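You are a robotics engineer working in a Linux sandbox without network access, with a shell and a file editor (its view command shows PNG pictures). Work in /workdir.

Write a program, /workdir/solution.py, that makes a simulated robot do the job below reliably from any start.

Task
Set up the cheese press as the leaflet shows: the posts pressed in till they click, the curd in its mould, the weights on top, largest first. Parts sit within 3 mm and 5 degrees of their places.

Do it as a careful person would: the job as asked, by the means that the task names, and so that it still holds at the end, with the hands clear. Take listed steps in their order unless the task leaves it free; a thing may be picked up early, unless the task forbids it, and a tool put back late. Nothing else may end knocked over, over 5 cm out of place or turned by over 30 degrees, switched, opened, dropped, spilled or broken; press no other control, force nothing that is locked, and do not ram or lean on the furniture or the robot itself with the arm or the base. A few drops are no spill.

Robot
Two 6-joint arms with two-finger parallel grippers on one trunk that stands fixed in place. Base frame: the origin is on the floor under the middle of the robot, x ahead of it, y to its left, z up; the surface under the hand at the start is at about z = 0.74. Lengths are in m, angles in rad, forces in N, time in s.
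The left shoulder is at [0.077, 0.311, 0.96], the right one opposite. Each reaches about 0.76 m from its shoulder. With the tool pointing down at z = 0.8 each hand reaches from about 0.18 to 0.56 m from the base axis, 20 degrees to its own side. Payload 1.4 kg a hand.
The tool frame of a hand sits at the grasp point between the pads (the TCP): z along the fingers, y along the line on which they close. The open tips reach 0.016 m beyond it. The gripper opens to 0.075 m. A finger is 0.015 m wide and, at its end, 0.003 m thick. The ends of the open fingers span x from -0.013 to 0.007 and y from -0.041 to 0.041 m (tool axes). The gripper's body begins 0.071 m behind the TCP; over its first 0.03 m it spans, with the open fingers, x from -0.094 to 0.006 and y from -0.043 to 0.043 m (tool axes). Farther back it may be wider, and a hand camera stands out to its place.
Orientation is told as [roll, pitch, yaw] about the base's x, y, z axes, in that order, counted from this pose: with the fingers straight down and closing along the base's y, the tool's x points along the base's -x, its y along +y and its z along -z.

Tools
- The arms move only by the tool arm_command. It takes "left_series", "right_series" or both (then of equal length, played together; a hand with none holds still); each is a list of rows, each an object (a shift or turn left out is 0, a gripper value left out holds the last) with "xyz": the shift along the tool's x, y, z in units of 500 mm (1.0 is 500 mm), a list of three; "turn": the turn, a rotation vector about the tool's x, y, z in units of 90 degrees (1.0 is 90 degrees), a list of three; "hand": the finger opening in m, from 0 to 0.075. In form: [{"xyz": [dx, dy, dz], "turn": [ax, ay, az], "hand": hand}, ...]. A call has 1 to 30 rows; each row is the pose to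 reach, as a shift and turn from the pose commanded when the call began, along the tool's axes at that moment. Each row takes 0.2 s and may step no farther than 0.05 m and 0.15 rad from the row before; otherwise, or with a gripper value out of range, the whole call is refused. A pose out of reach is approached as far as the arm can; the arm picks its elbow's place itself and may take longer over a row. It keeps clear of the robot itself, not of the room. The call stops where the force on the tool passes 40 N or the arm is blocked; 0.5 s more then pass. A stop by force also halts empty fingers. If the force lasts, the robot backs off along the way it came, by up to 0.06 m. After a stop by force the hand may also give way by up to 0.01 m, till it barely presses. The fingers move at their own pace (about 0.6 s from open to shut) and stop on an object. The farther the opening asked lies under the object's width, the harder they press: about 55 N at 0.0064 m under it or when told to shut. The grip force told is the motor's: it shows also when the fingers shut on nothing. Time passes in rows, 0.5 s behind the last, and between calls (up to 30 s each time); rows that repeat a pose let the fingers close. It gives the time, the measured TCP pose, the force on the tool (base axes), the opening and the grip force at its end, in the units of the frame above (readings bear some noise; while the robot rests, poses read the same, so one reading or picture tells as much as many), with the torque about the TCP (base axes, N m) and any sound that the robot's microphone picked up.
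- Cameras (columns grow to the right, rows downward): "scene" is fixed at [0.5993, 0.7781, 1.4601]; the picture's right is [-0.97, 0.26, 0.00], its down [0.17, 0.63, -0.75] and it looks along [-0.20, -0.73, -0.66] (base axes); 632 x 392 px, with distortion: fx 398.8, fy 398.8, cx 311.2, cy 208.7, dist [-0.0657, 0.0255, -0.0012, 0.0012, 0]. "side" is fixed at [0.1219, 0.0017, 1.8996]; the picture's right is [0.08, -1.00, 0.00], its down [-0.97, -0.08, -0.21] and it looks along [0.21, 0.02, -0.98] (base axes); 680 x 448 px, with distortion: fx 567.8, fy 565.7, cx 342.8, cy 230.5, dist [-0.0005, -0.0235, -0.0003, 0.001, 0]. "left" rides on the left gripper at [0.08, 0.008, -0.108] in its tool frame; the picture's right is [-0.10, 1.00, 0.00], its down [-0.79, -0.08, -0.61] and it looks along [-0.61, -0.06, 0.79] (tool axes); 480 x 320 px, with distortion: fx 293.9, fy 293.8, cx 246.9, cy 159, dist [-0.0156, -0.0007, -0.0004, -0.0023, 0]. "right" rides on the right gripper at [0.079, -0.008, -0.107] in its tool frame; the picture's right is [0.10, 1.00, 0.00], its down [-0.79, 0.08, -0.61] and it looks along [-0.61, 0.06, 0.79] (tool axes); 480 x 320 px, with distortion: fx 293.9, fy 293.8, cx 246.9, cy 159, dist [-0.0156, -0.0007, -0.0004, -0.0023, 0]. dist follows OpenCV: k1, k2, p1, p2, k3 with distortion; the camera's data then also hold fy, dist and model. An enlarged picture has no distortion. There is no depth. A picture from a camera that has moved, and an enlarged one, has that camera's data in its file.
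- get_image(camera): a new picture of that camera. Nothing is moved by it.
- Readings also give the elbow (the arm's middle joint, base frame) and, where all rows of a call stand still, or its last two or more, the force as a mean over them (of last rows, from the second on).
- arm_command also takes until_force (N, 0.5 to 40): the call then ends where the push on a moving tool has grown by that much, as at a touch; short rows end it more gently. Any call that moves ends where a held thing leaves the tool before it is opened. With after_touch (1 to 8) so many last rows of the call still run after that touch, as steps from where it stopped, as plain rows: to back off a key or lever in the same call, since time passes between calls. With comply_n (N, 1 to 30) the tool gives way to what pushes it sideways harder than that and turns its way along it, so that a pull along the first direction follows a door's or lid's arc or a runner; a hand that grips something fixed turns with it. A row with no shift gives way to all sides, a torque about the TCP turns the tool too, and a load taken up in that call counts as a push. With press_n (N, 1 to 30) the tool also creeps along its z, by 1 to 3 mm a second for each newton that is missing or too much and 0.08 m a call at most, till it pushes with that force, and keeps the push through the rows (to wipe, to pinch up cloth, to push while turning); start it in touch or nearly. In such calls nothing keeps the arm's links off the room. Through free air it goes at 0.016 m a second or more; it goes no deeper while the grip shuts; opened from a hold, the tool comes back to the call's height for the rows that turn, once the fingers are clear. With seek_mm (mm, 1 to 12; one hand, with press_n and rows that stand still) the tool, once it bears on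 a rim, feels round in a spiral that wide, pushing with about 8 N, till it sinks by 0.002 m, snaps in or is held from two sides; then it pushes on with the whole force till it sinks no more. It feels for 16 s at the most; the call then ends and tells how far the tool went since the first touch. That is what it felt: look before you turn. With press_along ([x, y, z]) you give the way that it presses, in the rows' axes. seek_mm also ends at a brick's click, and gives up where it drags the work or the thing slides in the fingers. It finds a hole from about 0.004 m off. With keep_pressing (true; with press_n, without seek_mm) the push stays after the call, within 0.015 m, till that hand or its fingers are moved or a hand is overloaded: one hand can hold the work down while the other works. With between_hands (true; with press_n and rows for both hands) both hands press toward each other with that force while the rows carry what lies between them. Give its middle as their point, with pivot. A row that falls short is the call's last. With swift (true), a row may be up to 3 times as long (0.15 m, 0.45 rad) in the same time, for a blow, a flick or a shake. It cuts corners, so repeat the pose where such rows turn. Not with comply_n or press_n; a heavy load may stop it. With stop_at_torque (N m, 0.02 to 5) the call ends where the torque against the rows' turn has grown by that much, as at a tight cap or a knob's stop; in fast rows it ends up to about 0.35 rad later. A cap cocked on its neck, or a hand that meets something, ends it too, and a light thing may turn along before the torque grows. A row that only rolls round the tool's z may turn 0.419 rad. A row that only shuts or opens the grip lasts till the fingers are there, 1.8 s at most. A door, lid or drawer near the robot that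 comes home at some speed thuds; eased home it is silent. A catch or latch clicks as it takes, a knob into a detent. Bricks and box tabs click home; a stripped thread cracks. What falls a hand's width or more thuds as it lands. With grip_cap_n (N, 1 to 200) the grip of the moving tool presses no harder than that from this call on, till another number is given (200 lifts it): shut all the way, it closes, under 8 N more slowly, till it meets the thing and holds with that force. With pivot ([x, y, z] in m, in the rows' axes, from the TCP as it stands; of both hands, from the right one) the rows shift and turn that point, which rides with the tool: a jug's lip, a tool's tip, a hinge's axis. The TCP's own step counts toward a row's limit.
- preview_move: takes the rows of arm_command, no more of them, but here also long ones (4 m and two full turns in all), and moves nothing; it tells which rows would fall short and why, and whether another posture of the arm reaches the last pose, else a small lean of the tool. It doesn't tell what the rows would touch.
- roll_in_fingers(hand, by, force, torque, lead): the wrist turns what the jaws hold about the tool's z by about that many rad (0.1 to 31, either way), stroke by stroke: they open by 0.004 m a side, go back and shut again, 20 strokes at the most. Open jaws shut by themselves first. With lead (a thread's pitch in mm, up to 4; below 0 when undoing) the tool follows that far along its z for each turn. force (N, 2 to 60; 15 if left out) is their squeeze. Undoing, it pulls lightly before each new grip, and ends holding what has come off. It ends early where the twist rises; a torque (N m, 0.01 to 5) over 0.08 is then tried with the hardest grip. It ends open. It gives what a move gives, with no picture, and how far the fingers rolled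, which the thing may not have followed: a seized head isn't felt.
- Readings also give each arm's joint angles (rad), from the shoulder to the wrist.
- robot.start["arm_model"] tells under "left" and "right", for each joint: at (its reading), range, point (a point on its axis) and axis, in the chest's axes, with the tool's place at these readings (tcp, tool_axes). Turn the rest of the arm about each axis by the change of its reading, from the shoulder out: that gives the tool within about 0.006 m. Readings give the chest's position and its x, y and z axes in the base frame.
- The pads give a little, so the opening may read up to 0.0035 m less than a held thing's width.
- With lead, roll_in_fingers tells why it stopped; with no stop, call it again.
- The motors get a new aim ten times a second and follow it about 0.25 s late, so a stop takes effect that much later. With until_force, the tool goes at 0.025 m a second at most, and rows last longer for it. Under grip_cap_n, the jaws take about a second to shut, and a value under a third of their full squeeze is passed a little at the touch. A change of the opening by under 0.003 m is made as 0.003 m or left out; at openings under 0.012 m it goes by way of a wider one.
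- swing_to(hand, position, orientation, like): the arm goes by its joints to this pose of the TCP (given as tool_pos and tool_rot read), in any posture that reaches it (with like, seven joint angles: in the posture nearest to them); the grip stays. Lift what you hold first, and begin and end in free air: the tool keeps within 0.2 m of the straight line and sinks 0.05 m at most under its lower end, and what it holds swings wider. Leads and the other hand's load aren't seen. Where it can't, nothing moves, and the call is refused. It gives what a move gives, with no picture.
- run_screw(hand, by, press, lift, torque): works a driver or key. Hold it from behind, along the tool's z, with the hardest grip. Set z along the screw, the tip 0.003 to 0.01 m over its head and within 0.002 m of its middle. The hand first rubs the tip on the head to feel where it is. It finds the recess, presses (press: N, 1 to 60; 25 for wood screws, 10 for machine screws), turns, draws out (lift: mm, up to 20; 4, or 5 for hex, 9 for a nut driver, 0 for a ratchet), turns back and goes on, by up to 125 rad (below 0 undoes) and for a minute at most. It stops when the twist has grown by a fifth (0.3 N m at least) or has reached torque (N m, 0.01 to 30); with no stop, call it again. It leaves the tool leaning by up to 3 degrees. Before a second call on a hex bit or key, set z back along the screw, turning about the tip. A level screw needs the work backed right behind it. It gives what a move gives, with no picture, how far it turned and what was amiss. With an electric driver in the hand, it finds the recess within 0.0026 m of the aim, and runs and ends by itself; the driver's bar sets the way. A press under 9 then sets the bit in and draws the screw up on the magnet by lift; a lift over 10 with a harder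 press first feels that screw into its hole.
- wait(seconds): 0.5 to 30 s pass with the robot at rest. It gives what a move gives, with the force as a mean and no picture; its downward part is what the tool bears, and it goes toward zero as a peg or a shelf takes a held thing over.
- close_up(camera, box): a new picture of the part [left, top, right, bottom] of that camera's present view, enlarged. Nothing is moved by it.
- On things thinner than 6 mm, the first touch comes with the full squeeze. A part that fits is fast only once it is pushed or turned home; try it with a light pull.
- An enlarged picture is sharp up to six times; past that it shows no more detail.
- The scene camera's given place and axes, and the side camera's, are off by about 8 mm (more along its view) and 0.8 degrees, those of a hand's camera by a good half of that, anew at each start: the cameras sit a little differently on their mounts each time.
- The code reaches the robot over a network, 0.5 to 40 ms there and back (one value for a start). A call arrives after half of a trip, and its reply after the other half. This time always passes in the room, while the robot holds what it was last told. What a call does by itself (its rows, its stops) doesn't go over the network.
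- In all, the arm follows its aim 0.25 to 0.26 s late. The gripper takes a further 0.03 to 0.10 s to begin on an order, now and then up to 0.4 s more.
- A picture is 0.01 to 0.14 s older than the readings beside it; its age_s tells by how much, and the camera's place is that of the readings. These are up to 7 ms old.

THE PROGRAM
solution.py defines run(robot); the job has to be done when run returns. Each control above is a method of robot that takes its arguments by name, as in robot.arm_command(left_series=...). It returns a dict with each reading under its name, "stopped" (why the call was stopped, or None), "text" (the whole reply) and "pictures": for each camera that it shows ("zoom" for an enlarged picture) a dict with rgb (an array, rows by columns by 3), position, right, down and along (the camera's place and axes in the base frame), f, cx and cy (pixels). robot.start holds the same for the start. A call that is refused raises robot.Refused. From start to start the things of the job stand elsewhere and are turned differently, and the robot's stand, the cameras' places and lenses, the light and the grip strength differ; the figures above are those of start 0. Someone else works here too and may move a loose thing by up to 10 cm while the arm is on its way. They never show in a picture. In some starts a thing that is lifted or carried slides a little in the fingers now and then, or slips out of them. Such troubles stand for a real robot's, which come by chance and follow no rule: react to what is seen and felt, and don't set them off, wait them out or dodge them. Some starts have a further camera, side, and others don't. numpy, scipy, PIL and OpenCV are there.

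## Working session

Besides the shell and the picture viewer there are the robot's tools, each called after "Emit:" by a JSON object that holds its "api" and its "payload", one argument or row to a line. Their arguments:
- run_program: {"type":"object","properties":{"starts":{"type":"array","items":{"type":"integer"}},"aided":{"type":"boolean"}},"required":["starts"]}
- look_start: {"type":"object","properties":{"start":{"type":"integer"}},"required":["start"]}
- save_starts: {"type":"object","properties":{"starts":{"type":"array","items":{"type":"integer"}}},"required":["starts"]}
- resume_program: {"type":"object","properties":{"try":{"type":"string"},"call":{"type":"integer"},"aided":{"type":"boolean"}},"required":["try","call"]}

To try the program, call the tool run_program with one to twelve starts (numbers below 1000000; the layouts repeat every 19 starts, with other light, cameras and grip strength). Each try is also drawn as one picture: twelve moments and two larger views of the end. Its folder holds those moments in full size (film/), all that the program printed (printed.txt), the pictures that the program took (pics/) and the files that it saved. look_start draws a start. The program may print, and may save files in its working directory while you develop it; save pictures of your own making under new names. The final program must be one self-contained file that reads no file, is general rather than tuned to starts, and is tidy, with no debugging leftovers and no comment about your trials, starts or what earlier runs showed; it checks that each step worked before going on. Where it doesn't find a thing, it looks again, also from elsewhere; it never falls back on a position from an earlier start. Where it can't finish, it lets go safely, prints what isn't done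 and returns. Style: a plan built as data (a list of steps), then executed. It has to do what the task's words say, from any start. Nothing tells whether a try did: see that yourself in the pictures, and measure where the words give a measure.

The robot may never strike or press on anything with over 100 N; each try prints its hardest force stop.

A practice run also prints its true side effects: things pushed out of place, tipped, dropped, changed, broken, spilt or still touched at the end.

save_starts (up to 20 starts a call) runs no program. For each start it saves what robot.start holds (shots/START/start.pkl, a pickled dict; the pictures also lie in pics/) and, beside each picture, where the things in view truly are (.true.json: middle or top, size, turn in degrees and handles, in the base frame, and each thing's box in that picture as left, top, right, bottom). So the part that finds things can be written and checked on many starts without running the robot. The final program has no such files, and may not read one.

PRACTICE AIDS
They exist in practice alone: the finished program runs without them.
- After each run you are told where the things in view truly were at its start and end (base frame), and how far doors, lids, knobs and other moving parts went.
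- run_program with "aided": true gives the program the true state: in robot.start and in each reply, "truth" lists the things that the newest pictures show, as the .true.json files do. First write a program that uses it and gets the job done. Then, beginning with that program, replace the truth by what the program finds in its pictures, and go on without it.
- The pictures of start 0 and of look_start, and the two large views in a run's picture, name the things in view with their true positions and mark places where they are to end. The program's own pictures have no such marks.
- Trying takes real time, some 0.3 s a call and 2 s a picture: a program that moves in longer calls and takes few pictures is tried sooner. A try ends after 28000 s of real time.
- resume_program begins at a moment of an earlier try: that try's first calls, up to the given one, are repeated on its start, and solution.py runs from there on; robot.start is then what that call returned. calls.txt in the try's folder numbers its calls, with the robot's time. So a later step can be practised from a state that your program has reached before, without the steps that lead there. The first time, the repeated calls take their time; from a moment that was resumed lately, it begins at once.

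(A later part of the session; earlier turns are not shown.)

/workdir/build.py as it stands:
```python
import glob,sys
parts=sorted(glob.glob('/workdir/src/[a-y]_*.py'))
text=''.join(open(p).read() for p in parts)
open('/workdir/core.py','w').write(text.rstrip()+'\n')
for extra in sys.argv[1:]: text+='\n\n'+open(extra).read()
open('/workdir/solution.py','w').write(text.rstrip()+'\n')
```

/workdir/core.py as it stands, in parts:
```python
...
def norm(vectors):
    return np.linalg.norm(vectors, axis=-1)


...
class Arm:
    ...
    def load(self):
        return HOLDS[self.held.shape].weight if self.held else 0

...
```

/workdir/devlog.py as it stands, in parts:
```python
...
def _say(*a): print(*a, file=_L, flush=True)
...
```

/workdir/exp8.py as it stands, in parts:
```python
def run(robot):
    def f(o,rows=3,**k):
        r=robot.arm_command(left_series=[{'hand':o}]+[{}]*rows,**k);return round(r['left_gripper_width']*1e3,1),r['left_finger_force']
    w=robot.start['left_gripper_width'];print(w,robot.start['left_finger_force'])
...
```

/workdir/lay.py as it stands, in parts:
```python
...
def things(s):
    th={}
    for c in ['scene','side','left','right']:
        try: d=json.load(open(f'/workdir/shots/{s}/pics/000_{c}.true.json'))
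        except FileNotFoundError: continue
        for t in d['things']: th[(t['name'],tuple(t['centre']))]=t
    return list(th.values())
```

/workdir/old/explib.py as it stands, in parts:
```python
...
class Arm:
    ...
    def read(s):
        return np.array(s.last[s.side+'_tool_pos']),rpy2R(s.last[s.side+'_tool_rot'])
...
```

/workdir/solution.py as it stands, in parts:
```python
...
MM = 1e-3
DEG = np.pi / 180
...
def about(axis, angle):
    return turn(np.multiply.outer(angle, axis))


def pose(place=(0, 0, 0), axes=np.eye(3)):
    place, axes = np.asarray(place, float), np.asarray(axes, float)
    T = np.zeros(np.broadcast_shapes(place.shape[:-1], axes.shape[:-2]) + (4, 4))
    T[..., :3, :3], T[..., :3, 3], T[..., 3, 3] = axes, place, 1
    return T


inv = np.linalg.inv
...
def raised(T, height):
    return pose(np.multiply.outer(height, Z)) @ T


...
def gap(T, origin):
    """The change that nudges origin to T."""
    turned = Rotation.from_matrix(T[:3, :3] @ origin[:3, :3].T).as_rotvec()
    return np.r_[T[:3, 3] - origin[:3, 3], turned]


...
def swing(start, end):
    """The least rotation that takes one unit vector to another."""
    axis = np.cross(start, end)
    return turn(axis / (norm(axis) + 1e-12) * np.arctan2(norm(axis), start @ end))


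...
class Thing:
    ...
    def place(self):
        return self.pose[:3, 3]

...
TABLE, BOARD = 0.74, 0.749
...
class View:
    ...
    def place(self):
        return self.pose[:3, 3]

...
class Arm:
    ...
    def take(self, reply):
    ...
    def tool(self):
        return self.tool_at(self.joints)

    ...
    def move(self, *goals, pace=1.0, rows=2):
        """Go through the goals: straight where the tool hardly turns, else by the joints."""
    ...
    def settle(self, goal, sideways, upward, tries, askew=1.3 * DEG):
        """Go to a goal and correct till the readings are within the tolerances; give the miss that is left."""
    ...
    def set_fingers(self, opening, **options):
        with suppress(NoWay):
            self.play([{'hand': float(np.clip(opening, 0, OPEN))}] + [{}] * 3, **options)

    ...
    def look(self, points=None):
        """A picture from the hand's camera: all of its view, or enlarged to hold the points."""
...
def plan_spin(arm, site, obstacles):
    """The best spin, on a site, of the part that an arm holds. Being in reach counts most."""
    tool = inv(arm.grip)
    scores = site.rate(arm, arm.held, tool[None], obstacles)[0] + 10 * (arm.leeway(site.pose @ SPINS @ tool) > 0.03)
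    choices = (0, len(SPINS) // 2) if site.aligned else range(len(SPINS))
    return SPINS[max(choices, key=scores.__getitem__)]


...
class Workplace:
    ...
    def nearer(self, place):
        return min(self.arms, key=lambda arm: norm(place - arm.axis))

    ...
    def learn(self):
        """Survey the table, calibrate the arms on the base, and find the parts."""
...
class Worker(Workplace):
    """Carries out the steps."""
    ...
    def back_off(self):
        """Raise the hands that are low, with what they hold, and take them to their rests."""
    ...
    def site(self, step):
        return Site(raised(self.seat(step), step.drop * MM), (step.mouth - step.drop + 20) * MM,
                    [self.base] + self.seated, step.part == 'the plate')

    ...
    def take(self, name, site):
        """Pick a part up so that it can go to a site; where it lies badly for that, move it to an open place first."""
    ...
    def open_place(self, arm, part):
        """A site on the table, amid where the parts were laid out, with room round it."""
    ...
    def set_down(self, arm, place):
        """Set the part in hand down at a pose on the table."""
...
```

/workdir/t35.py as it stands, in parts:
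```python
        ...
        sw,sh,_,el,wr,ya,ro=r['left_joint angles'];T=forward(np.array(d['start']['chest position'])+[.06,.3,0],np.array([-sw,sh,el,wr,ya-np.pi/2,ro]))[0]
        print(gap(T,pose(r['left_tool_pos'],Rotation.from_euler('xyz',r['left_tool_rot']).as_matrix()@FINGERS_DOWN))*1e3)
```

```bash
cd /workdir; export OMP_NUM_THREADS=1; cat > t37.py <<'E'
"""per placing: true offset when last held, after release, at the end (hand axes), and the believed ones"""
import pickle,sys,glob,re,numpy as np
np.set_printoptions(precision=1,suppress=True,linewidth=200,floatmode='fixed',sign=' ')
name,true=sys.argv[1:3];A=[]
for run in sorted(sum([glob.glob('runs/'+p+'_*') for p in sys.argv[3:]],[])):
    try: d=pickle.load(open(run+'/log.pkl','rb'))
    except Exception: continue
    if 'start120' in run: continue
    C=d['calls'];get=lambda i,k:next((np.array(t['centre'])*1e3 for j in range(i-1,-1,-1) for t in C[j][2].get('truth') or [] if k in t['name']),None)
    for blk in re.split(r'(?m)^(?=#\d+ =====)',open(run+'/notes.txt').read())[1:]:
        if not blk.split('\n')[0].endswith(name): continue
        m=re.findall(r'#(\d+) insp.*off \[(.*?)\]',blk);g=re.findall(r'grasp (\w+) score \S+ tilt (\S+)',blk);pre=re.findall(r'#(\d+) meas.*off \[(.*?)\] lean (\S+)',blk)
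        if not m or not pre: continue
        i=int(m[-1][0]);j=int(pre[-1][0]);s=g[-1][0];r=[c[2] for c in C[:j] if s+'_tool_rot' in c[2]][-1];h=r[s+'_tool_rot'][2];Rm=np.array([[np.cos(h),np.sin(h)],[-np.sin(h),np.cos(h)]])
        b=get(j,'press base');posts=[c[2]['truth'] for c in C if sum(t['name']=='press post' for t in c[2].get('truth') or [])==4][-1];pm=np.mean([t['centre'] for t in posts if t['name']=='press post'],0)*1e3
        if np.linalg.norm((pm-b)[:2])<1.2: b=(4*pm+b)/5
        row=[Rm@np.array(pre[-1][1].split(),float)[:2],Rm@(get(j,true)-b)[:2],Rm@(get(i,true)-b)[:2],Rm@(get(len(C),true)-b)[:2],Rm@np.array(m[-1][1].split(),float)[:2]]
        A.append(np.ravel(row));print(run[5:].replace('start',''),'tilt %3s h %4.0f'%(g[-1][1],np.degrees(h)),'lean',pre[-1][2],'thought',row[0],'held',row[1],'free',row[2],'end',row[3],'insp',row[4])
A=np.array(A);print(A.mean(0));print(A.std(0));print('meas err',(A[:,2:4]-A[:,:2]).mean(0),(A[:,2:4]-A[:,:2]).std(0),'release',(A[:,4:6]-A[:,2:4]).mean(0),(A[:,4:6]-A[:,2:4]).std(0))
E
python t37.py curd curd 028 029;  python t37.py pusher pusher 028 029
```

```text
028_115 tilt  10 h  -45 lean 0.3 thought [ 0.4 -0.2] held [-0.0 -0.0] free [ 2.8  1.4] end [ 2.1  0.7] insp [ 1.6  3.0]
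028_123 tilt  10 h  -39 lean 0.4 thought [ 0.5 -0.5] held [ 0.5 -0.6] free [ 0.5 -0.6] end [ 0.5 -0.6] insp [ 2.0 -1.7]
028_134 tilt  10 h  -45 lean 0.3 thought [ 0.8  0.2] held [-0.0 -0.0] free [ 0.7  0.7] end [ 0.7  0.7] insp [ 0.6  1.0]
028_135 tilt  20 h  -38 lean 0.3 thought [ 0.2  0.4] held [-0.2  0.3] free [-0.2  0.3] end [-0.2  0.3] insp [ 2.1 -0.5]
028_137 tilt  10 h  -47 lean 0.4 thought [ 0.4  0.0] held [ 0.9 -0.5] free [ 0.8  2.3] end [ 0.8  2.3] insp [ 2.0  1.3]
028_138 tilt  30 h  -32 lean 0.0 thought [-0.2 -0.2] held [ 0.5  0.3] free [ 2.7  0.5] end [ 1.0 -0.5] insp [ 2.3  1.3]
028_139 tilt  30 h  -31 lean 0.1 thought [-0.9 -0.4] held [-0.9 -0.5] free [ 0.9  0.5] end [ 0.9  0.5] insp [ 1.9  1.3]
028_141 tilt  15 h  -41 lean 0.2 thought [-0.2  0.6] held [-0.7  0.7] free [ 2.7 -1.6] end [ 3.4 -2.3] insp [ 2.4 -1.2]
028_145 tilt  10 h  -42 lean 0.2 thought [-0.5 -0.5] held [-0.2 -0.4] free [-0.8  0.3] end [-0.8  0.3] insp [ 0.2 -0.4]
028_146 tilt  20 h  -35 lean 0.1 thought [-0.2  0.5] held [ 0.2  0.4] free [ 0.2  0.4] end [ 1.0  1.0] insp [ 1.7  0.4]
028_147 tilt  10 h  -52 lean 0.2 thought [-0.1 -0.7] held [-0.7 -0.9] free [-0.1 -0.2] end [-0.1 -0.2] insp [-1.6  0.7]
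029_153 tilt  20 h  -45 lean 0.2 thought [-0.5 -0.9] held [-0.7 -0.7] free [ 0.7  2.1] end [ 0.7  2.1] insp [ 2.4  1.3]
029_155 tilt  25 h  -54 lean 0.1 thought [ 0.1  0.3] held [ 0.2 -0.1] free [-0.1  1.3] end [-0.1  1.3] insp [ 0.0  0.0]
029_157 tilt  35 h  -32 lean 0.3 thought [-0.2  0.9] held [-0.0  1.2] free [ 2.7  0.5] end [ 1.9 -0.0] insp [ 2.9 -0.3]
029_158 tilt  35 h  -31 lean 0.1 thought [ 0.2 -0.1] held [ 0.0  0.0] free [ 0.9  0.5] end [ 1.2  1.9] insp [ 1.0  0.0]
029_160 tilt  25 h  -40 lean 0.1 thought [ 0.2 -0.2] held [-0.8 -0.6] free [ 0.0  0.0] end [ 0.6 -0.8] insp [ 1.4 -1.3]
029_162 tilt  30 h  -32 lean 0.4 thought [-0.4  0.5] held [-0.3 -0.2] free [ 1.7  2.2] end [ 2.2  1.4] insp [ 1.2  2.9]
029_163 tilt  40 h  -31 lean 0.2 thought [ 0.2  0.5] held [ 0.9  0.5] free [ 1.7  1.0] end [ 1.7  1.0] insp [ 2.6  0.9]
029_167 tilt  35 h  -24 lean 0.2 thought [-0.7  0.5] held [-0.8 -0.6] free [ 0.7  3.4] end [ 0.2  2.1] insp [ 1.2  2.9]
029_168 tilt  20 h  -36 lean 0.1 thought [ 0.6 -0.1] held [ 0.6 -1.1] free [ 0.6 -1.1] end [-0.0 -0.3] insp [ 1.7  0.5]
029_170 tilt  25 h  -36 lean 0.1 thought [-0.0 -0.6] held [ 0.3 -0.8] free [ 2.5 -0.4] end [ 2.5 -0.4] insp [ 4.2  0.1]
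029_172 tilt  20 h  -45 lean 0.3 thought [-0.9  0.1] held [-1.4  0.0] free [ 0.7  2.1] end [ 0.7  2.1] insp [ 1.4  2.9]
029_177 tilt  35 h  -31 lean 0.3 thought [ 0.1 -0.0] held [ 0.0  0.0] free [ 3.1  0.7] end [ 2.6  1.5] insp [ 3.8  0.8]
[-0.1 -0.0 -0.1 -0.2  1.1  0.7  1.0  0.6  1.7  0.7]
[ 0.4  0.5  0.6  0.6  1.1  1.1  1.0  1.1  1.2  1.3]
meas err [-0.1 -0.1] [ 0.4  0.4] release [ 1.2  0.9] [ 1.2  1.3]
028_115 tilt  20 h  -45 lean 0.3 thought [ 0.1  0.4] held [-0.7  0.7] free [-0.7  0.7] end [-0.7  0.7] insp [ 0.1  0.6]
028_123 tilt -15 h  -32 lean 0.1 thought [-0.1  0.0] held [-0.1  0.2] free [-0.1  0.2] end [-0.1  0.2] insp [-0.1  0.2]
028_134 tilt  20 h  -45 lean 0.2 thought [-0.1 -0.2] held [-0.7 -0.7] free [-0.0 -0.0] end [-0.7  0.7] insp [-0.1 -0.2]
028_135 tilt  20 h  -38 lean 0.4 thought [-0.1  0.3] held [-0.2  0.3] free [-0.2  0.3] end [ 0.5  0.9] insp [-0.3  0.2]
028_137 tilt  15 h  -47 lean 0.1 thought [ 0.2 -0.8] held [ 0.1  0.1] free [ 0.2 -1.3] end [ 0.9 -0.5] insp [ 0.2 -0.6]
028_138 tilt  25 h  -31 lean 0.9 thought [ 0.7 -1.0] held [ 0.2 -1.1] free [ 0.2 -1.1] end [ 0.7 -1.9] insp [ 0.6 -1.0]
028_139 tilt  30 h  -31 lean 0.1 thought [-0.2 -0.3] held [ 0.0  0.0] free [ 0.0  0.0] end [-0.9 -0.5] insp [-0.3  0.2]
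028_141 tilt  10 h  -42 lean 0.4 thought [-0.9 -0.4] held [-0.7 -0.7] free [-0.7 -0.7] end [-0.7 -0.7] insp [-0.9 -0.4]
028_145 tilt  10 h  -41 lean 0.3 thought [-0.3  0.1] held [-0.3 -0.3] free [-0.3 -0.3] end [ 0.4  0.4] insp [-0.1  0.1]
028_146 tilt  15 h  -35 lean 0.3 thought [ 0.1 -0.0] held [ 0.8 -0.4] free [ 0.8 -0.4] end [ 1.6  0.2] insp [ 0.1 -0.0]
028_147 tilt  35 h  -51 lean 0.3 thought [ 1.5  0.1] held [ 1.3 -0.0] free [ 1.3 -0.0] end [ 1.9  0.8] insp [ 1.4  0.6]
029_153 tilt  10 h  -45 lean 0.1 thought [ 0.2 -0.6] held [-0.7 -0.7] free [-0.7 -0.7] end [-0.7 -0.7] insp [ 0.4 -0.7]
029_155 tilt  25 h  -54 lean 0.1 thought [ 0.1  0.8] held [ 0.2 -0.1] free [ 0.7  0.7] end [-0.6  0.5] insp [ 0.4  0.7]
029_157 tilt  25 h  -32 lean 0.1 thought [ 0.6  0.6] held [ 0.5  0.3] free [ 0.5  0.3] end [-0.0  1.2] insp [ 0.4  0.6]
029_158 tilt  35 h  -31 lean 0.4 thought [ 1.3  0.7] held [ 1.7  1.0] free [ 1.7  1.0] end [ 1.7  1.0] insp [ 1.5  1.0]
029_160 tilt  15 h  -41 lean 0.4 thought [ 1.1  1.2] held [ 0.1  1.4] free [ 0.8  0.7] end [ 1.5  1.3] insp [ 0.8  0.7]
029_162 tilt  25 h  -32 lean 0.6 thought [ 1.1 -0.6] held [ 1.0 -0.5] free [ 1.0 -0.5] end [ 2.7  0.5] insp [ 1.1 -0.6]
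029_163 tilt  20 h  -31 lean 0.2 thought [ 0.4 -0.0] held [ 0.0  0.0] free [ 0.0  0.0] end [ 0.3  1.4] insp [ 0.6 -0.4]
029_167 tilt  10 h  -24 lean 0.2 thought [ 0.0 -0.5] held [ 0.1 -0.2] free [ 0.5 -1.1] end [ 0.1 -0.2] insp [ 0.3 -0.6]
029_168 tilt -20 h  -37 lean 0.5 thought [-0.3 -0.1] held [-0.8 -0.9] free [-0.8 -0.9] end [-0.8 -0.9] insp [-0.6 -0.5]
029_170 tilt  25 h  -36 lean 0.4 thought [ 0.1  0.6] held [-0.3  0.0] free [-0.3  0.0] end [ 0.5  0.6] insp [-0.0  0.4]
029_172 tilt  20 h  -45 lean 0.2 thought [ 0.1 -0.6] held [-0.7 -0.7] free [-0.7 -0.7] end [-0.0 -0.0] insp [ 0.1 -0.5]
029_177 tilt  35 h  -31 lean 0.2 thought [ 0.1  0.3] held [ 0.0  0.0] free [ 0.0  0.0] end [ 0.0  0.0] insp [ 0.2  0.5]
[ 0.2 -0.0  0.0 -0.1  0.1 -0.2  0.3  0.2  0.3  0.0]
[ 0.6  0.5  0.7  0.6  0.7  0.6  1.0  0.8  0.6  0.6]
meas err [-0.2 -0.1] [ 0.4  0.4] release [ 0.1 -0.1] [ 0.2  0.4]
```

```bash
cd /workdir; export OMP_NUM_THREADS=1; cat > t38.py <<'E'
import pickle,sys,glob,re,numpy as np
from core import *
np.set_printoptions(precision=1,suppress=True,linewidth=220,floatmode='fixed',sign=' ')
first=True
for run in sorted(sum([glob.glob('runs/'+p+'_*') for p in sys.argv[1:]],[])):
    try: d=pickle.load(open(run+'/log.pkl','rb'))
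    except Exception: continue
    C=d['calls'];get=lambda i,k:next((t for j in range(i-1,-1,-1) for t in C[j][2].get('truth') or [] if k in t['name']),None)
    for blk in re.split(r'(?m)^(?=#\d+ =====)',open(run+'/notes.txt').read())[1:]:
        if not blk.split('\n')[0].endswith('curd'): continue
        m=re.findall(r'#(\d+) insp',blk);pre=re.findall(r'#(\d+) meas',blk)
        if not m or not pre: continue
        i=int(m[-1]);j=int(pre[-1]);a,b=get(j,'curd'),get(i,'curd');mo=get(i,'mould')
        if first: print(a,mo);first=False
        r0=[c[2] for c in C[:j] if 'left_tool_rot' in c[2]][-1];r1=C[j][2];c=lambda t:np.array(t['centre'])*1e3
        print(run[5:].replace('start',''),'kick',(c(b)-c(a)),'in mould',(c(b)-c(mo))[:2],'tilt',a['tilt'],b['tilt'],'yaw',a['yaw'],b['yaw']-a['yaw'],'size',np.array(a['size'])*1e3,'grip %.1f %.1f'%(r0['left_finger_force'],r0['left_gripper_width']*1e3),'hand moved',(np.array(r1['left_tool_pos'])-r0['left_tool_pos'])*1e3)
E
python t38.py 028 029
```

```text
{'name': 'round of curd', 'centre': [0.284, 0.072, 0.833], 'size': [0.05, 0.05, 0.037], 'yaw': -163.0, 'tilt': 1, 'foot_top_z': [0.814, 0.852]} {'name': 'cheese mould', 'centre': [0.285, 0.071, 0.801], 'size': [0.059, 0.059, 0.056], 'yaw': -145.0, 'tilt': 0, 'foot_top_z': [0.773, 0.829]}
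028_115 kick [  3.0  -1.0 -38.0] in mould [ 2.0  0.0] tilt 1 0 yaw -163.0 1.0 size [ 50.0  50.0  37.0] grip 2.1 48.7 hand moved [-0.1  0.0 -0.1]
028_120 kick [  2.0  -1.0 -37.0] in mould [ 1.0 -1.0] tilt 1 0 yaw -149.0 0.0 size [ 50.0  50.0  37.0] grip 2.1 48.6 hand moved [ 2.4 -0.9  1.3]
028_123 kick [  0.0   0.0 -36.0] in mould [ 0.0  0.0] tilt 0 0 yaw -172.0 0.0 size [ 50.0  50.0  37.0] grip 2.4 48.5 hand moved [ 0.4 -0.3 -0.2]
028_134 kick [  1.0   0.0 -36.0] in mould [ 1.0  0.0] tilt 1 0 yaw -161.0 0.0 size [ 50.0  50.0  37.0] grip 1.8 48.6 hand moved [ 0.5  0.2  0.6]
028_135 kick [  0.0   0.0 -37.0] in mould [-1.0  0.0] tilt 1 0 yaw 2.0 0.0 size [ 50.0  50.0  37.0] grip 2.0 49.0 hand moved [ 0.0 -0.1  0.0]
028_137 kick [  2.0   2.0 -37.0] in mould [ 1.0  0.0] tilt 0 0 yaw 177.0 -1.0 size [ 50.0  50.0  37.0] grip 2.0 48.6 hand moved [ 0.5 -0.1  0.1]
028_138 kick [  2.0  -1.0 -36.0] in mould [ 1.0  0.0] tilt 1 0 yaw -53.0 3.0 size [ 50.0  50.0  37.0] grip 2.4 49.0 hand moved [ 0.4  0.0  0.9]
028_139 kick [  2.0   0.0 -36.0] in mould [ 0.0  0.0] tilt 0 0 yaw -164.0 0.0 size [ 50.0  50.0  37.0] grip 1.8 48.6 hand moved [ 1.0 -0.7  0.6]
028_141 kick [  1.0  -4.0 -36.0] in mould [ 0.0 -1.0] tilt 0 0 yaw -17.0 1.0 size [ 50.0  50.0  37.0] grip 2.2 48.8 hand moved [ 0.2  0.0  2.1]
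028_145 kick [  0.0   1.0 -36.0] in mould [ 0.0  1.0] tilt 1 0 yaw 129.0 0.0 size [ 50.0  50.0  37.0] grip 1.3 48.9 hand moved [ 0.1  0.0  0.1]
028_146 kick [  0.0   0.0 -38.0] in mould [-1.0  1.0] tilt 1 0 yaw 125.0 0.0 size [ 50.0  50.0  37.0] grip 2.4 48.7 hand moved [ 0.1  0.3 -0.2]
028_147 kick [  1.0   0.0 -37.0] in mould [ 0.0  0.0] tilt 1 0 yaw -55.0 0.0 size [ 50.0  50.0  37.0] grip 3.2 48.6 hand moved [ 0.2  0.1  0.2]
029_153 kick [  3.0   1.0 -37.0] in mould [ 1.0  0.0] tilt 1 0 yaw -163.0 0.0 size [ 50.0  50.0  37.0] grip 2.6 48.6 hand moved [-0.2 -0.3  0.1]
029_155 kick [  1.0   1.0 -37.0] in mould [ 2.0  1.0] tilt 0 0 yaw 57.0 0.0 size [ 50.0  50.0  37.0] grip 2.3 48.6 hand moved [ 0.0  0.0 -0.2]
029_157 kick [  2.0  -2.0 -36.0] in mould [ 2.0  1.0] tilt 1 0 yaw -51.0 0.0 size [ 50.0  50.0  37.0] grip 1.4 48.9 hand moved [ 0.8 -0.7  1.4]
029_158 kick [  1.0   0.0 -36.0] in mould [ 0.0  0.0] tilt 1 0 yaw -158.0 0.0 size [ 50.0  50.0  37.0] grip 2.7 48.8 hand moved [ 1.1 -1.0  1.9]
029_160 kick [  1.0   0.0 -35.0] in mould [ 0.0  0.0] tilt 0 0 yaw -37.0 0.0 size [ 50.0  50.0  37.0] grip 1.7 48.5 hand moved [ 0.7 -0.9  0.8]
029_162 kick [  3.0   1.0 -35.0] in mould [ 1.0  1.0] tilt 1 0 yaw -120.0 0.0 size [ 50.0  50.0  37.0] grip 1.9 49.0 hand moved [ 2.0 -1.2  1.1]
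029_163 kick [  1.0   0.0 -36.0] in mould [ 2.0  0.0] tilt 1 0 yaw 47.0 1.0 size [ 50.0  50.0  37.0] grip 2.0 48.7 hand moved [-0.5  0.7 -0.4]
029_167 kick [  3.0   3.0 -35.0] in mould [ 1.0  2.0] tilt 1 0 yaw 130.0 0.0 size [ 50.0  50.0  37.0] grip 2.4 48.6 hand moved [ 1.8 -1.2  2.2]
029_168 kick [  0.0   0.0 -37.0] in mould [ 0.0  0.0] tilt 0 0 yaw 46.0 0.0 size [ 50.0  50.0  37.0] grip 2.2 48.5 hand moved [ 0.1  0.0  0.3]
029_170 kick [  2.0  -1.0 -38.0] in mould [ 1.0 -1.0] tilt 1 0 yaw 12.0 0.0 size [ 50.0  50.0  37.0] grip 2.7 48.9 hand moved [ 0.7 -1.0  0.1]
029_172 kick [  3.0   0.0 -38.0] in mould [ 1.0  0.0] tilt 1 0 yaw -161.0 -1.0 size [ 50.0  50.0  37.0] grip 2.6 48.8 hand moved [ 0.2  0.0  0.1]
029_177 kick [  3.0  -1.0 -36.0] in mould [ 1.0  0.0] tilt 1 0 yaw -156.0 -1.0 size [ 50.0  50.0  37.0] grip 1.5 49.2 hand moved [ 1.4 -1.0  0.7]
```

```bash
cd /workdir; cat > exp9.py <<'E'
def _run(robot):
    w = Worker(robot); w.learn()
    def truth(arm):
        part = w.things['the curd']; arm.look()
        t = next(t for t in robot.calls[-1][2]['truth'] if 'curd' in t['name']); return np.array(t['centre']) * 1e3, t['tilt']
    part = w.things['the curd']; arm = w.nearer(part.place); site = w.open_place(arm, part)
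    w.take('the curd', site); w.set_down(arm, site.pose @ plan_spin(arm, site, w.obstacles))
    for ax, ang in [(0,0),(1,1.5),(1,-1.5),(0,0),(0,1.5),(0,-1.5),(0,0),(1,3),(1,-3),(0,0),(1,.7),(1,-.7),(0,0)]:
        try:
            w.take('the curd', site); part = arm.held; h = np.arctan2(-arm.tool[0, 1], arm.tool[1, 1]); H = about(Z, h)
            goal = pose(site.pose[:3, 3] + Z * 0.036, about(H[:, ax], ang * DEG) @ swing(part.pose[:3, 2], Z) @ part.pose[:3, :3])
            arm.settle(raised(goal, 0.01) @ inv(arm.grip), 1 * MM, 2 * MM, tries=3)
            arm.settle(goal @ inv(arm.grip), 0.7 * MM, 1.5 * MM, tries=6, askew=0.35 * DEG)
            a, tilt = truth(arm); f = arm.reply['left_finger_force']; was = arm.tool; up = H.T @ part.pose[:3, 2] / DEG
            arm.held = None; arm.set_fingers(0.062); moved = H.T @ gap(arm.tool, was)[:3] * 1e3
            arm.lead = np.zeros(6); arm.move(raised(arm.tool, 0.03)); b, _ = truth(arm)
            part.pose = pose([*(part.place[:2] + (b - a)[:2] * MM), BOARD], swing(part.pose[:3, 2], Z) @ part.pose[:3, :3])
            _say('DROP h %.0f top leans' % (h / DEG), up[:2], 'true', tilt, 'f %.1f' % f, 'hand', moved, 'kick', H.T @ (b - a))
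        except Trouble as e: _say('DROP trouble', e); w.back_off()
E
cp solution.py /tmp/sol_keep.py; python build.py devlog.py exp9.py; tail -30 solution.py | head -12
```

```text
Workplace.note = _note
_run = run
def run(robot):
    r = Logged(robot); t = _time.time(); c = _time.process_time()
    try: _run(r)
    except Exception: print('CRASH', _tb.format_exc()[-200:]); _say(_tb.format_exc())
    finally:
        print('calls', len(r.calls), 'real', round(_time.time() - t), 'cpu', round(_time.process_time() - c))
        _pickle.dump({'start': r.start, 'calls': r.calls}, open('log.pkl', 'wb'))


def _run(robot):
```

Emit:
{"api": "run_program", "payload": {
  "starts": [167,162,172],
  "aided": true
}}

```text
start 167: the program ran to its end; ended at 624 s after 452 calls; force stops 0; side effects: none; picture: runs/030_start167/film.png
truly, at the start (base frame, m): cheese press base middle [0.433, 0.111, 0.757], turned 164.0 degrees; whey dish middle [0.326, 0.316, 0.76], turned 61.0 degrees; cheese mould middle [0.486, 0.347, 0.777], turned 64.0 degrees; round of curd middle [0.566, 0.557, 0.758], turned 176.0 degrees; follower middle [0.38, 0.455, 0.762], turned -90.0 degrees; pusher block middle [0.439, 0.457, 0.765], turned 2.0 degrees; pressing plate middle [0.518, -0.173, 0.799], turned -93.0 degrees; large press weight middle [0.381, -0.163, 0.762], turned -93.0 degrees; middle press weight middle [0.305, -0.271, 0.761], turned 39.0 degrees; small press weight middle [0.393, -0.088, 0.762], turned -5.0 degrees; press post middle [0.56, 0.47, 0.818], turned -90.0 degrees; press post middle [0.56, 0.41, 0.818], turned -90.0 degrees; press post middle [0.56, 0.35, 0.818], turned -90.0 degrees; press post middle [0.56, 0.29, 0.818], turned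 -90.0 degrees; left cheese board middle [0.455, 0.38, 0.755], turned -90.0 degrees; right cheese board middle [0.456, -0.17, 0.744], turned -93.0 degrees
truly, at the end (base frame, m): cheese press base middle [0.433, 0.111, 0.757], turned 164.0 degrees; whey dish middle [0.326, 0.316, 0.76], turned 61.0 degrees; cheese mould middle [0.486, 0.347, 0.777], turned 64.0 degrees; round of curd middle [0.498, 0.423, 0.767], turned 119.0 degrees; follower middle [0.38, 0.455, 0.762], turned -90.0 degrees; pusher block middle [0.439, 0.457, 0.765], turned 2.0 degrees; pressing plate middle [0.518, -0.173, 0.799], turned -93.0 degrees; large press weight middle [0.381, -0.163, 0.762], turned -93.0 degrees; middle press weight middle [0.305, -0.271, 0.761], turned 39.0 degrees; small press weight middle [0.393, -0.088, 0.762], turned -5.0 degrees; press post middle [0.56, 0.47, 0.818], turned -90.0 degrees; press post middle [0.56, 0.41, 0.818], turned -90.0 degrees; press post middle [0.56, 0.35, 0.818], turned -90.0 degrees; press post middle [0.56, 0.29, 0.818], turned -90.0 degrees; left cheese board middle [0.455, 0.38, 0.755], turned -90.0 degrees; small yellow t-shirt middle [0.783, 0.579, 0.778], its own corners (two of the hem, then the upper outer ends) [[0.783, 0.568, 0.767], [0.797, 0.586, 0.745], [0.724, 0.602, 0.745], [0.865, 0.62, 0.747]], the middle of its top edge [0.79, 0.641, 0.745], 18% lying open
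calls 452 real 643 cpu 86

start 162: the program ran to its end; ended at 602 s after 456 calls; force stops 0; side effects: none; picture: runs/030_start162/film.png
truly, at the start (base frame, m): cheese press base middle [0.437, 0.054, 0.757], turned 152.0 degrees; whey dish middle [0.346, 0.27, 0.76], turned 110.0 degrees; cheese mould middle [0.453, 0.271, 0.777], turned -176.0 degrees; round of curd middle [0.546, 0.511, 0.758], turned -68.0 degrees; follower middle [0.337, 0.416, 0.762], turned 12.0 degrees; pusher block middle [0.48, 0.335, 0.765], turned -90.0 degrees; pressing plate middle [0.56, -0.284, 0.799], turned 63.0 degrees; large press weight middle [0.341, -0.224, 0.762], turned 17.0 degrees; middle press weight middle [0.32, -0.311, 0.762], turned -35.0 degrees; small press weight middle [0.384, -0.143, 0.762], turned -102.0 degrees; press post middle [0.56, 0.42, 0.818], turned -90.0 degrees; press post middle [0.56, 0.36, 0.818], turned -90.0 degrees; press post middle [0.56, 0.3, 0.818], turned -90.0 degrees; press post middle [0.56, 0.24, 0.818], turned -90.0 degrees; right cheese board middle [0.455, -0.21, 0.744], turned -90.0 degrees; left cheese board middle [0.455, 0.33, 0.755], turned -90.0 degrees
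truly, at the end (base frame, m): cheese press base middle [0.437, 0.054, 0.757], turned 152.0 degrees; whey dish middle [0.346, 0.27, 0.76], turned 110.0 degrees; cheese mould middle [0.453, 0.271, 0.777], turned -176.0 degrees; round of curd middle [0.474, 0.425, 0.767], turned -71.0 degrees; follower middle [0.337, 0.416, 0.762], turned 12.0 degrees; pusher block middle [0.48, 0.335, 0.765], turned -90.0 degrees; pressing plate middle [0.56, -0.284, 0.799], turned 63.0 degrees; large press weight middle [0.341, -0.224, 0.762], turned 17.0 degrees; middle press weight middle [0.32, -0.311, 0.762], turned -35.0 degrees; small press weight middle [0.384, -0.143, 0.762], turned -102.0 degrees; press post middle [0.56, 0.42, 0.818], turned -90.0 degrees; press post middle [0.56, 0.36, 0.818], turned -90.0 degrees; press post middle [0.56, 0.3, 0.818], turned -90.0 degrees; press post middle [0.56, 0.24, 0.818], turned -90.0 degrees; left cheese board middle [0.455, 0.33, 0.755], turned -90.0 degrees; small yellow t-shirt middle [0.783, 0.53, 0.778], its own corners (two of the hem, then the upper outer ends) [[0.783, 0.518, 0.767], [0.797, 0.536, 0.745], [0.724, 0.552, 0.745], [0.865, 0.571, 0.747]], the middle of its top edge [0.79, 0.591, 0.745], 18% lying open
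calls 456 real 648 cpu 90

start 172: the program ran to its end; ended at 637 s after 476 calls; force stops 0; side effects: none; picture: runs/030_start172/film.png
truly, at the start (base frame, m): cheese press base middle [0.284, 0.072, 0.757], turned 159.0 degrees; whey dish middle [0.277, 0.272, 0.76], turned -93.0 degrees; cheese mould middle [0.381, 0.248, 0.777], turned -93.0 degrees; round of curd middle [0.48, 0.508, 0.758], turned -87.0 degrees; follower middle [0.273, 0.418, 0.762], turned -10.0 degrees; pusher block middle [0.379, 0.326, 0.765], turned -179.0 degrees; pressing plate middle [0.441, -0.311, 0.799], turned -60.0 degrees; large press weight middle [0.213, -0.237, 0.76], turned -152.0 degrees; middle press weight middle [0.245, -0.33, 0.762], turned -82.0 degrees; small press weight middle [0.276, -0.138, 0.762], turned 39.0 degrees; press post middle [0.471, 0.416, 0.818], turned -93.0 degrees; press post middle [0.467, 0.356, 0.818], turned -93.0 degrees; press post middle [0.464, 0.296, 0.818], turned -93.0 degrees; press post middle [0.46, 0.236, 0.818], turned -93.0 degrees; right cheese board middle [0.363, -0.215, 0.744], turned -90.0 degrees; left cheese board middle [0.361, 0.332, 0.755], turned -93.0 degrees
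truly, at the end (base frame, m): cheese press base middle [0.284, 0.072, 0.757], turned 159.0 degrees; whey dish middle [0.277, 0.272, 0.76], turned -93.0 degrees; cheese mould middle [0.381, 0.248, 0.777], turned -93.0 degrees; round of curd middle [0.389, 0.418, 0.767], turned -105.0 degrees; follower middle [0.273, 0.418, 0.762], turned -10.0 degrees; pusher block middle [0.379, 0.326, 0.765], turned -179.0 degrees; pressing plate middle [0.441, -0.311, 0.799], turned -60.0 degrees; large press weight middle [0.213, -0.237, 0.76], turned -152.0 degrees; middle press weight middle [0.245, -0.33, 0.762], turned -82.0 degrees; small press weight middle [0.276, -0.138, 0.762], turned 39.0 degrees; press post middle [0.471, 0.416, 0.818], turned -93.0 degrees; press post middle [0.467, 0.356, 0.818], turned -93.0 degrees; press post middle [0.464, 0.296, 0.818], turned -93.0 degrees; press post middle [0.46, 0.236, 0.818], turned -93.0 degrees; left cheese board middle [0.361, 0.332, 0.755], turned -93.0 degrees; small yellow t-shirt middle [0.683, 0.53, 0.778], its own corners (two of the hem, then the upper outer ends) [[0.683, 0.518, 0.767], [0.697, 0.536, 0.745], [0.624, 0.552, 0.745], [0.765, 0.571, 0.747]], the middle of its top edge [0.69, 0.591, 0.745], 18% lying open
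calls 476 real 682 cpu 92
```

```bash
cd /workdir; ls runs | tail -8; grep -h DROP runs/030_*/notes.txt | cut -c1-220; wc -l src/*.py; cat exp9.py | head -80
```

```text
029_start167
029_start168
029_start170
029_start172
029_start177
030_start162
030_start167
030_start172
DROP h 8 top leans [0.4 0.1] true 5 f 2.2 hand [ 0.9 -0.7  1.2] kick [  2.   -0.3 -34. ]
DROP h 8 top leans [1.4 0. ] true 1 f 1.9 hand [0. 0. 0.] kick [ -3.2  -1.6 -36. ]
DROP h 15 top leans [-1.8  0. ] true 2 f 1.9 hand [ 0.  -0.5  0. ] kick [  1.2   0.7 -36. ]
DROP h 8 top leans [-0.2 -0.1] true 0 f 2.6 hand [0. 0. 0.] kick [  0.   0. -36.]
DROP h 8 top leans [ 0.2 -1.5] true 10 f 1.9 hand [-0.1  0.7 -0. ] kick [  4.1   0.4 -36. ]
DROP h 16 top leans [-0.2  1.3] true 1 f 2.6 hand [0.9 0.5 0.4] kick [ -0.3  -1.  -35. ]
DROP h 8 top leans [-0.1 -0.1] true 0 f 2.0 hand [ 0.4  0.7 -0.8] kick [ -1.1  -0.9 -37. ]
DROP h 8 top leans [3.3 0.1] true 3 f 2.1 hand [0.7 0.1 0. ] kick [ -2.1  -0.7 -34. ]
DROP h 8 top leans [-2.9 -0. ] true 3 f 1.9 hand [0.2 0.  0.5] kick [  2.1   0.7 -35. ]
DROP h 8 top leans [-0.  -0.1] true 5 f 2.2 hand [ 0.3 -0.3 -0.4] kick [  1.1   0.8 -36. ]
DROP h 8 top leans [0.7 0.1] true 9 f 2.2 hand [ 0.8 -0.8  0.6] kick [  3.   -0.4 -36. ]
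DROP h 16 top leans [-0.5  0.1] true 1 f 2.7 hand [ 0.5 -1.1  0.1] kick [  3.7   2.1 -36. ]
DROP h 16 top leans [ 0.1 -0.1] true 0 f 1.4 hand [0.2 0.5 0. ] kick [  0.3   1.  -36. ]
DROP h 127 top leans [-0.  -0.3] true 0 f 1.6 hand [-0.6 -1.   1.8] kick [  0.   0. -33.]
DROP h 127 top leans [ 1.6 -0.1] true 2 f 2.7 hand [-0.3 -0.8  1.6] kick [ -2.  -1. -36.]
DROP h 135 top leans [-1.5 -0.1] true 2 f 3.0 hand [-0.9 -0.6  0.4] kick [  2.1  -0.7 -35. ]
DROP h 127 top leans [ 0.  -0.1] true 0 f 1.8 hand [ 0.3 -0.2 -1.7] kick [  0.8  -0.6 -35. ]
DROP h 127 top leans [-0.2 -1.3] true 1 f 2.2 hand [-0.5  0.6 -0.7] kick [  0.8   4.4 -34. ]
DROP h 112 top leans [-0.2  1.5] true 2 f 3.0 hand [0. 0. 0.] kick [  1.3  -4.8 -36. ]
DROP h -22 top leans [-0.2  0.1] true 5 f 3.3 hand [ 0.5 -0.   0.2] kick [ -1.3   0.5 -34. ]
DROP h 128 top leans [3.  0.2] true 3 f 2.1 hand [ 0.8 -0.3 -0. ] kick [ -2.  -1. -34.]
DROP h 128 top leans [-3.3 -0. ] true 3 f 2.4 hand [-0.8  0.4  0.2] kick [  1.4   0.2 -35. ]
DROP h 120 top leans [0.  0.3] true 0 f 2.0 hand [ 0.3 -0.  -0.1] kick [  0.9  -0.5 -35. ]
DROP h 128 top leans [0.7 0.1] true 1 f 1.9 hand [-0.9 -0.3 -0.6] kick [  0.   0. -35.]
DROP h 128 top leans [-0.8 -0. ] true 1 f 2.1 hand [-0.3 -1.7  2.3] kick [  2.8   0.4 -35. ]
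DROP h 128 top leans [0.  0.1] true 0 f 1.9 hand [-0.  -0.1  0.7] kick [  0.   0. -35.]
DROP h 15 top leans [-0.1 -0.1] true 0 f 1.6 hand [ 0.7 -0.6 -0.6] kick [  0.   0. -37.]
DROP h 15 top leans [ 1.5 -0. ] true 1 f 2.5 hand [-0.   0.5  0. ] kick [ -3.9   1.  -35. ]
DROP h 15 top leans [-1.6 -0.1] true 2 f 2.5 hand [1.2 0.8 0.5] kick [  5.5  -2.5 -36. ]
DROP h 15 top leans [-0.2  0. ] true 0 f 2.3 hand [-0.8 -0.9 -0.6] kick [  0.   0. -36.]
DROP h 15 top leans [ 0.2 -1.5] true 1 f 2.4 hand [-0.   0.2  0. ] kick [  0.8   2.9 -38. ]
DROP h 7 top leans [-0.2  1.6] true 2 f 1.8 hand [-1.3  0.3 -0.1] kick [ -1.1  -0.9 -37. ]
DROP h 15 top leans [-0.2  0. ] true 1 f 2.7 hand [ 0.   0.  -0.3] kick [  0.   0. -36.]
DROP h 15 top leans [ 2.9 -0. ] true 3 f 1.9 hand [-0.  -0.1  0. ] kick [ -4.8   1.3 -37. ]
DROP h 15 top leans [-2.8 -0. ] true 3 f 2.0 hand [0.4 0.6 0.1] kick [  1.2   0.7 -36. ]
DROP h 15 top leans [-0.  0.] true 0 f 1.6 hand [ 0.5 -0.  -0.5] kick [  0.   0. -37.]
DROP h 15 top leans [ 0.6 -0.1] true 0 f 2.2 hand [0.6 0.1 0.2] kick [  0.   0. -37.]
DROP h 15 top leans [-0.5  0.1] true 1 f 2.0 hand [0.7 0.2 0.1] kick [  1.2   0.7 -37. ]
DROP h 7 top leans [-0.1  0.1] true 0 f 1.7 hand [-0.1 -0.5 -0.7] kick [  0.   0. -36.]
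  107 src/a_head.py
  193 src/b_shapes.py
   76 src/c_parts.py
   61 src/d_kinematics.py
  216 src/e_vision.py
  219 src/f_arm.py
  239 src/g_find.py
   77 src/h_calibrate.py
  241 src/i_plan.py
  614 src/j_job.py
 2043 total
def _run(robot):
    w = Worker(robot); w.learn()
    def truth(arm):
        part = w.things['the curd']; arm.look()
        t = next(t for t in robot.calls[-1][2]['truth'] if 'curd' in t['name']); return np.array(t['centre']) * 1e3, t['tilt']
    part = w.things['the curd']; arm = w.nearer(part.place); site = w.open_place(arm, part)
    w.take('the curd', site); w.set_down(arm, site.pose @ plan_spin(arm, site, w.obstacles))
    for ax, ang in [(0,0),(1,1.5),(1,-1.5),(0,0),(0,1.5),(0,-1.5),(0,0),(1,3),(1,-3),(0,0),(1,.7),(1,-.7),(0,0)]:
        try:
            w.take('the curd', site); part = arm.held; h = np.arctan2(-arm.tool[0, 1], arm.tool[1, 1]); H = about(Z, h)
            goal = pose(site.pose[:3, 3] + Z * 0.036, about(H[:, ax], ang * DEG) @ swing(part.pose[:3, 2], Z) @ part.pose[:3, :3])
            arm.settle(raised(goal, 0.01) @ inv(arm.grip), 1 * MM, 2 * MM, tries=3)
            arm.settle(goal @ inv(arm.grip), 0.7 * MM, 1.5 * MM, tries=6, askew=0.35 * DEG)
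            a, tilt = truth(arm); f = arm.reply['left_finger_force']; was = arm.tool; up = H.T @ part.pose[:3, 2] / DEG
            arm.held = None; arm.set_fingers(0.062); moved = H.T @ gap(arm.tool, was)[:3] * 1e3
            arm.lead = np.zeros(6); arm.move(raised(arm.tool, 0.03)); b, _ = truth(arm)
            part.pose = pose([*(part.place[:2] + (b - a)[:2] * MM), BOARD], swing(part.pose[:3, 2], Z) @ part.pose[:3, :3])
            _say('DROP h %.0f top leans' % (h / DEG), up[:2], 'true', tilt, 'f %.1f' % f, 'hand', moved, 'kick', H.T @ (b - a))
        except Trouble as e: _say('DROP trouble', e); w.back_off()
```

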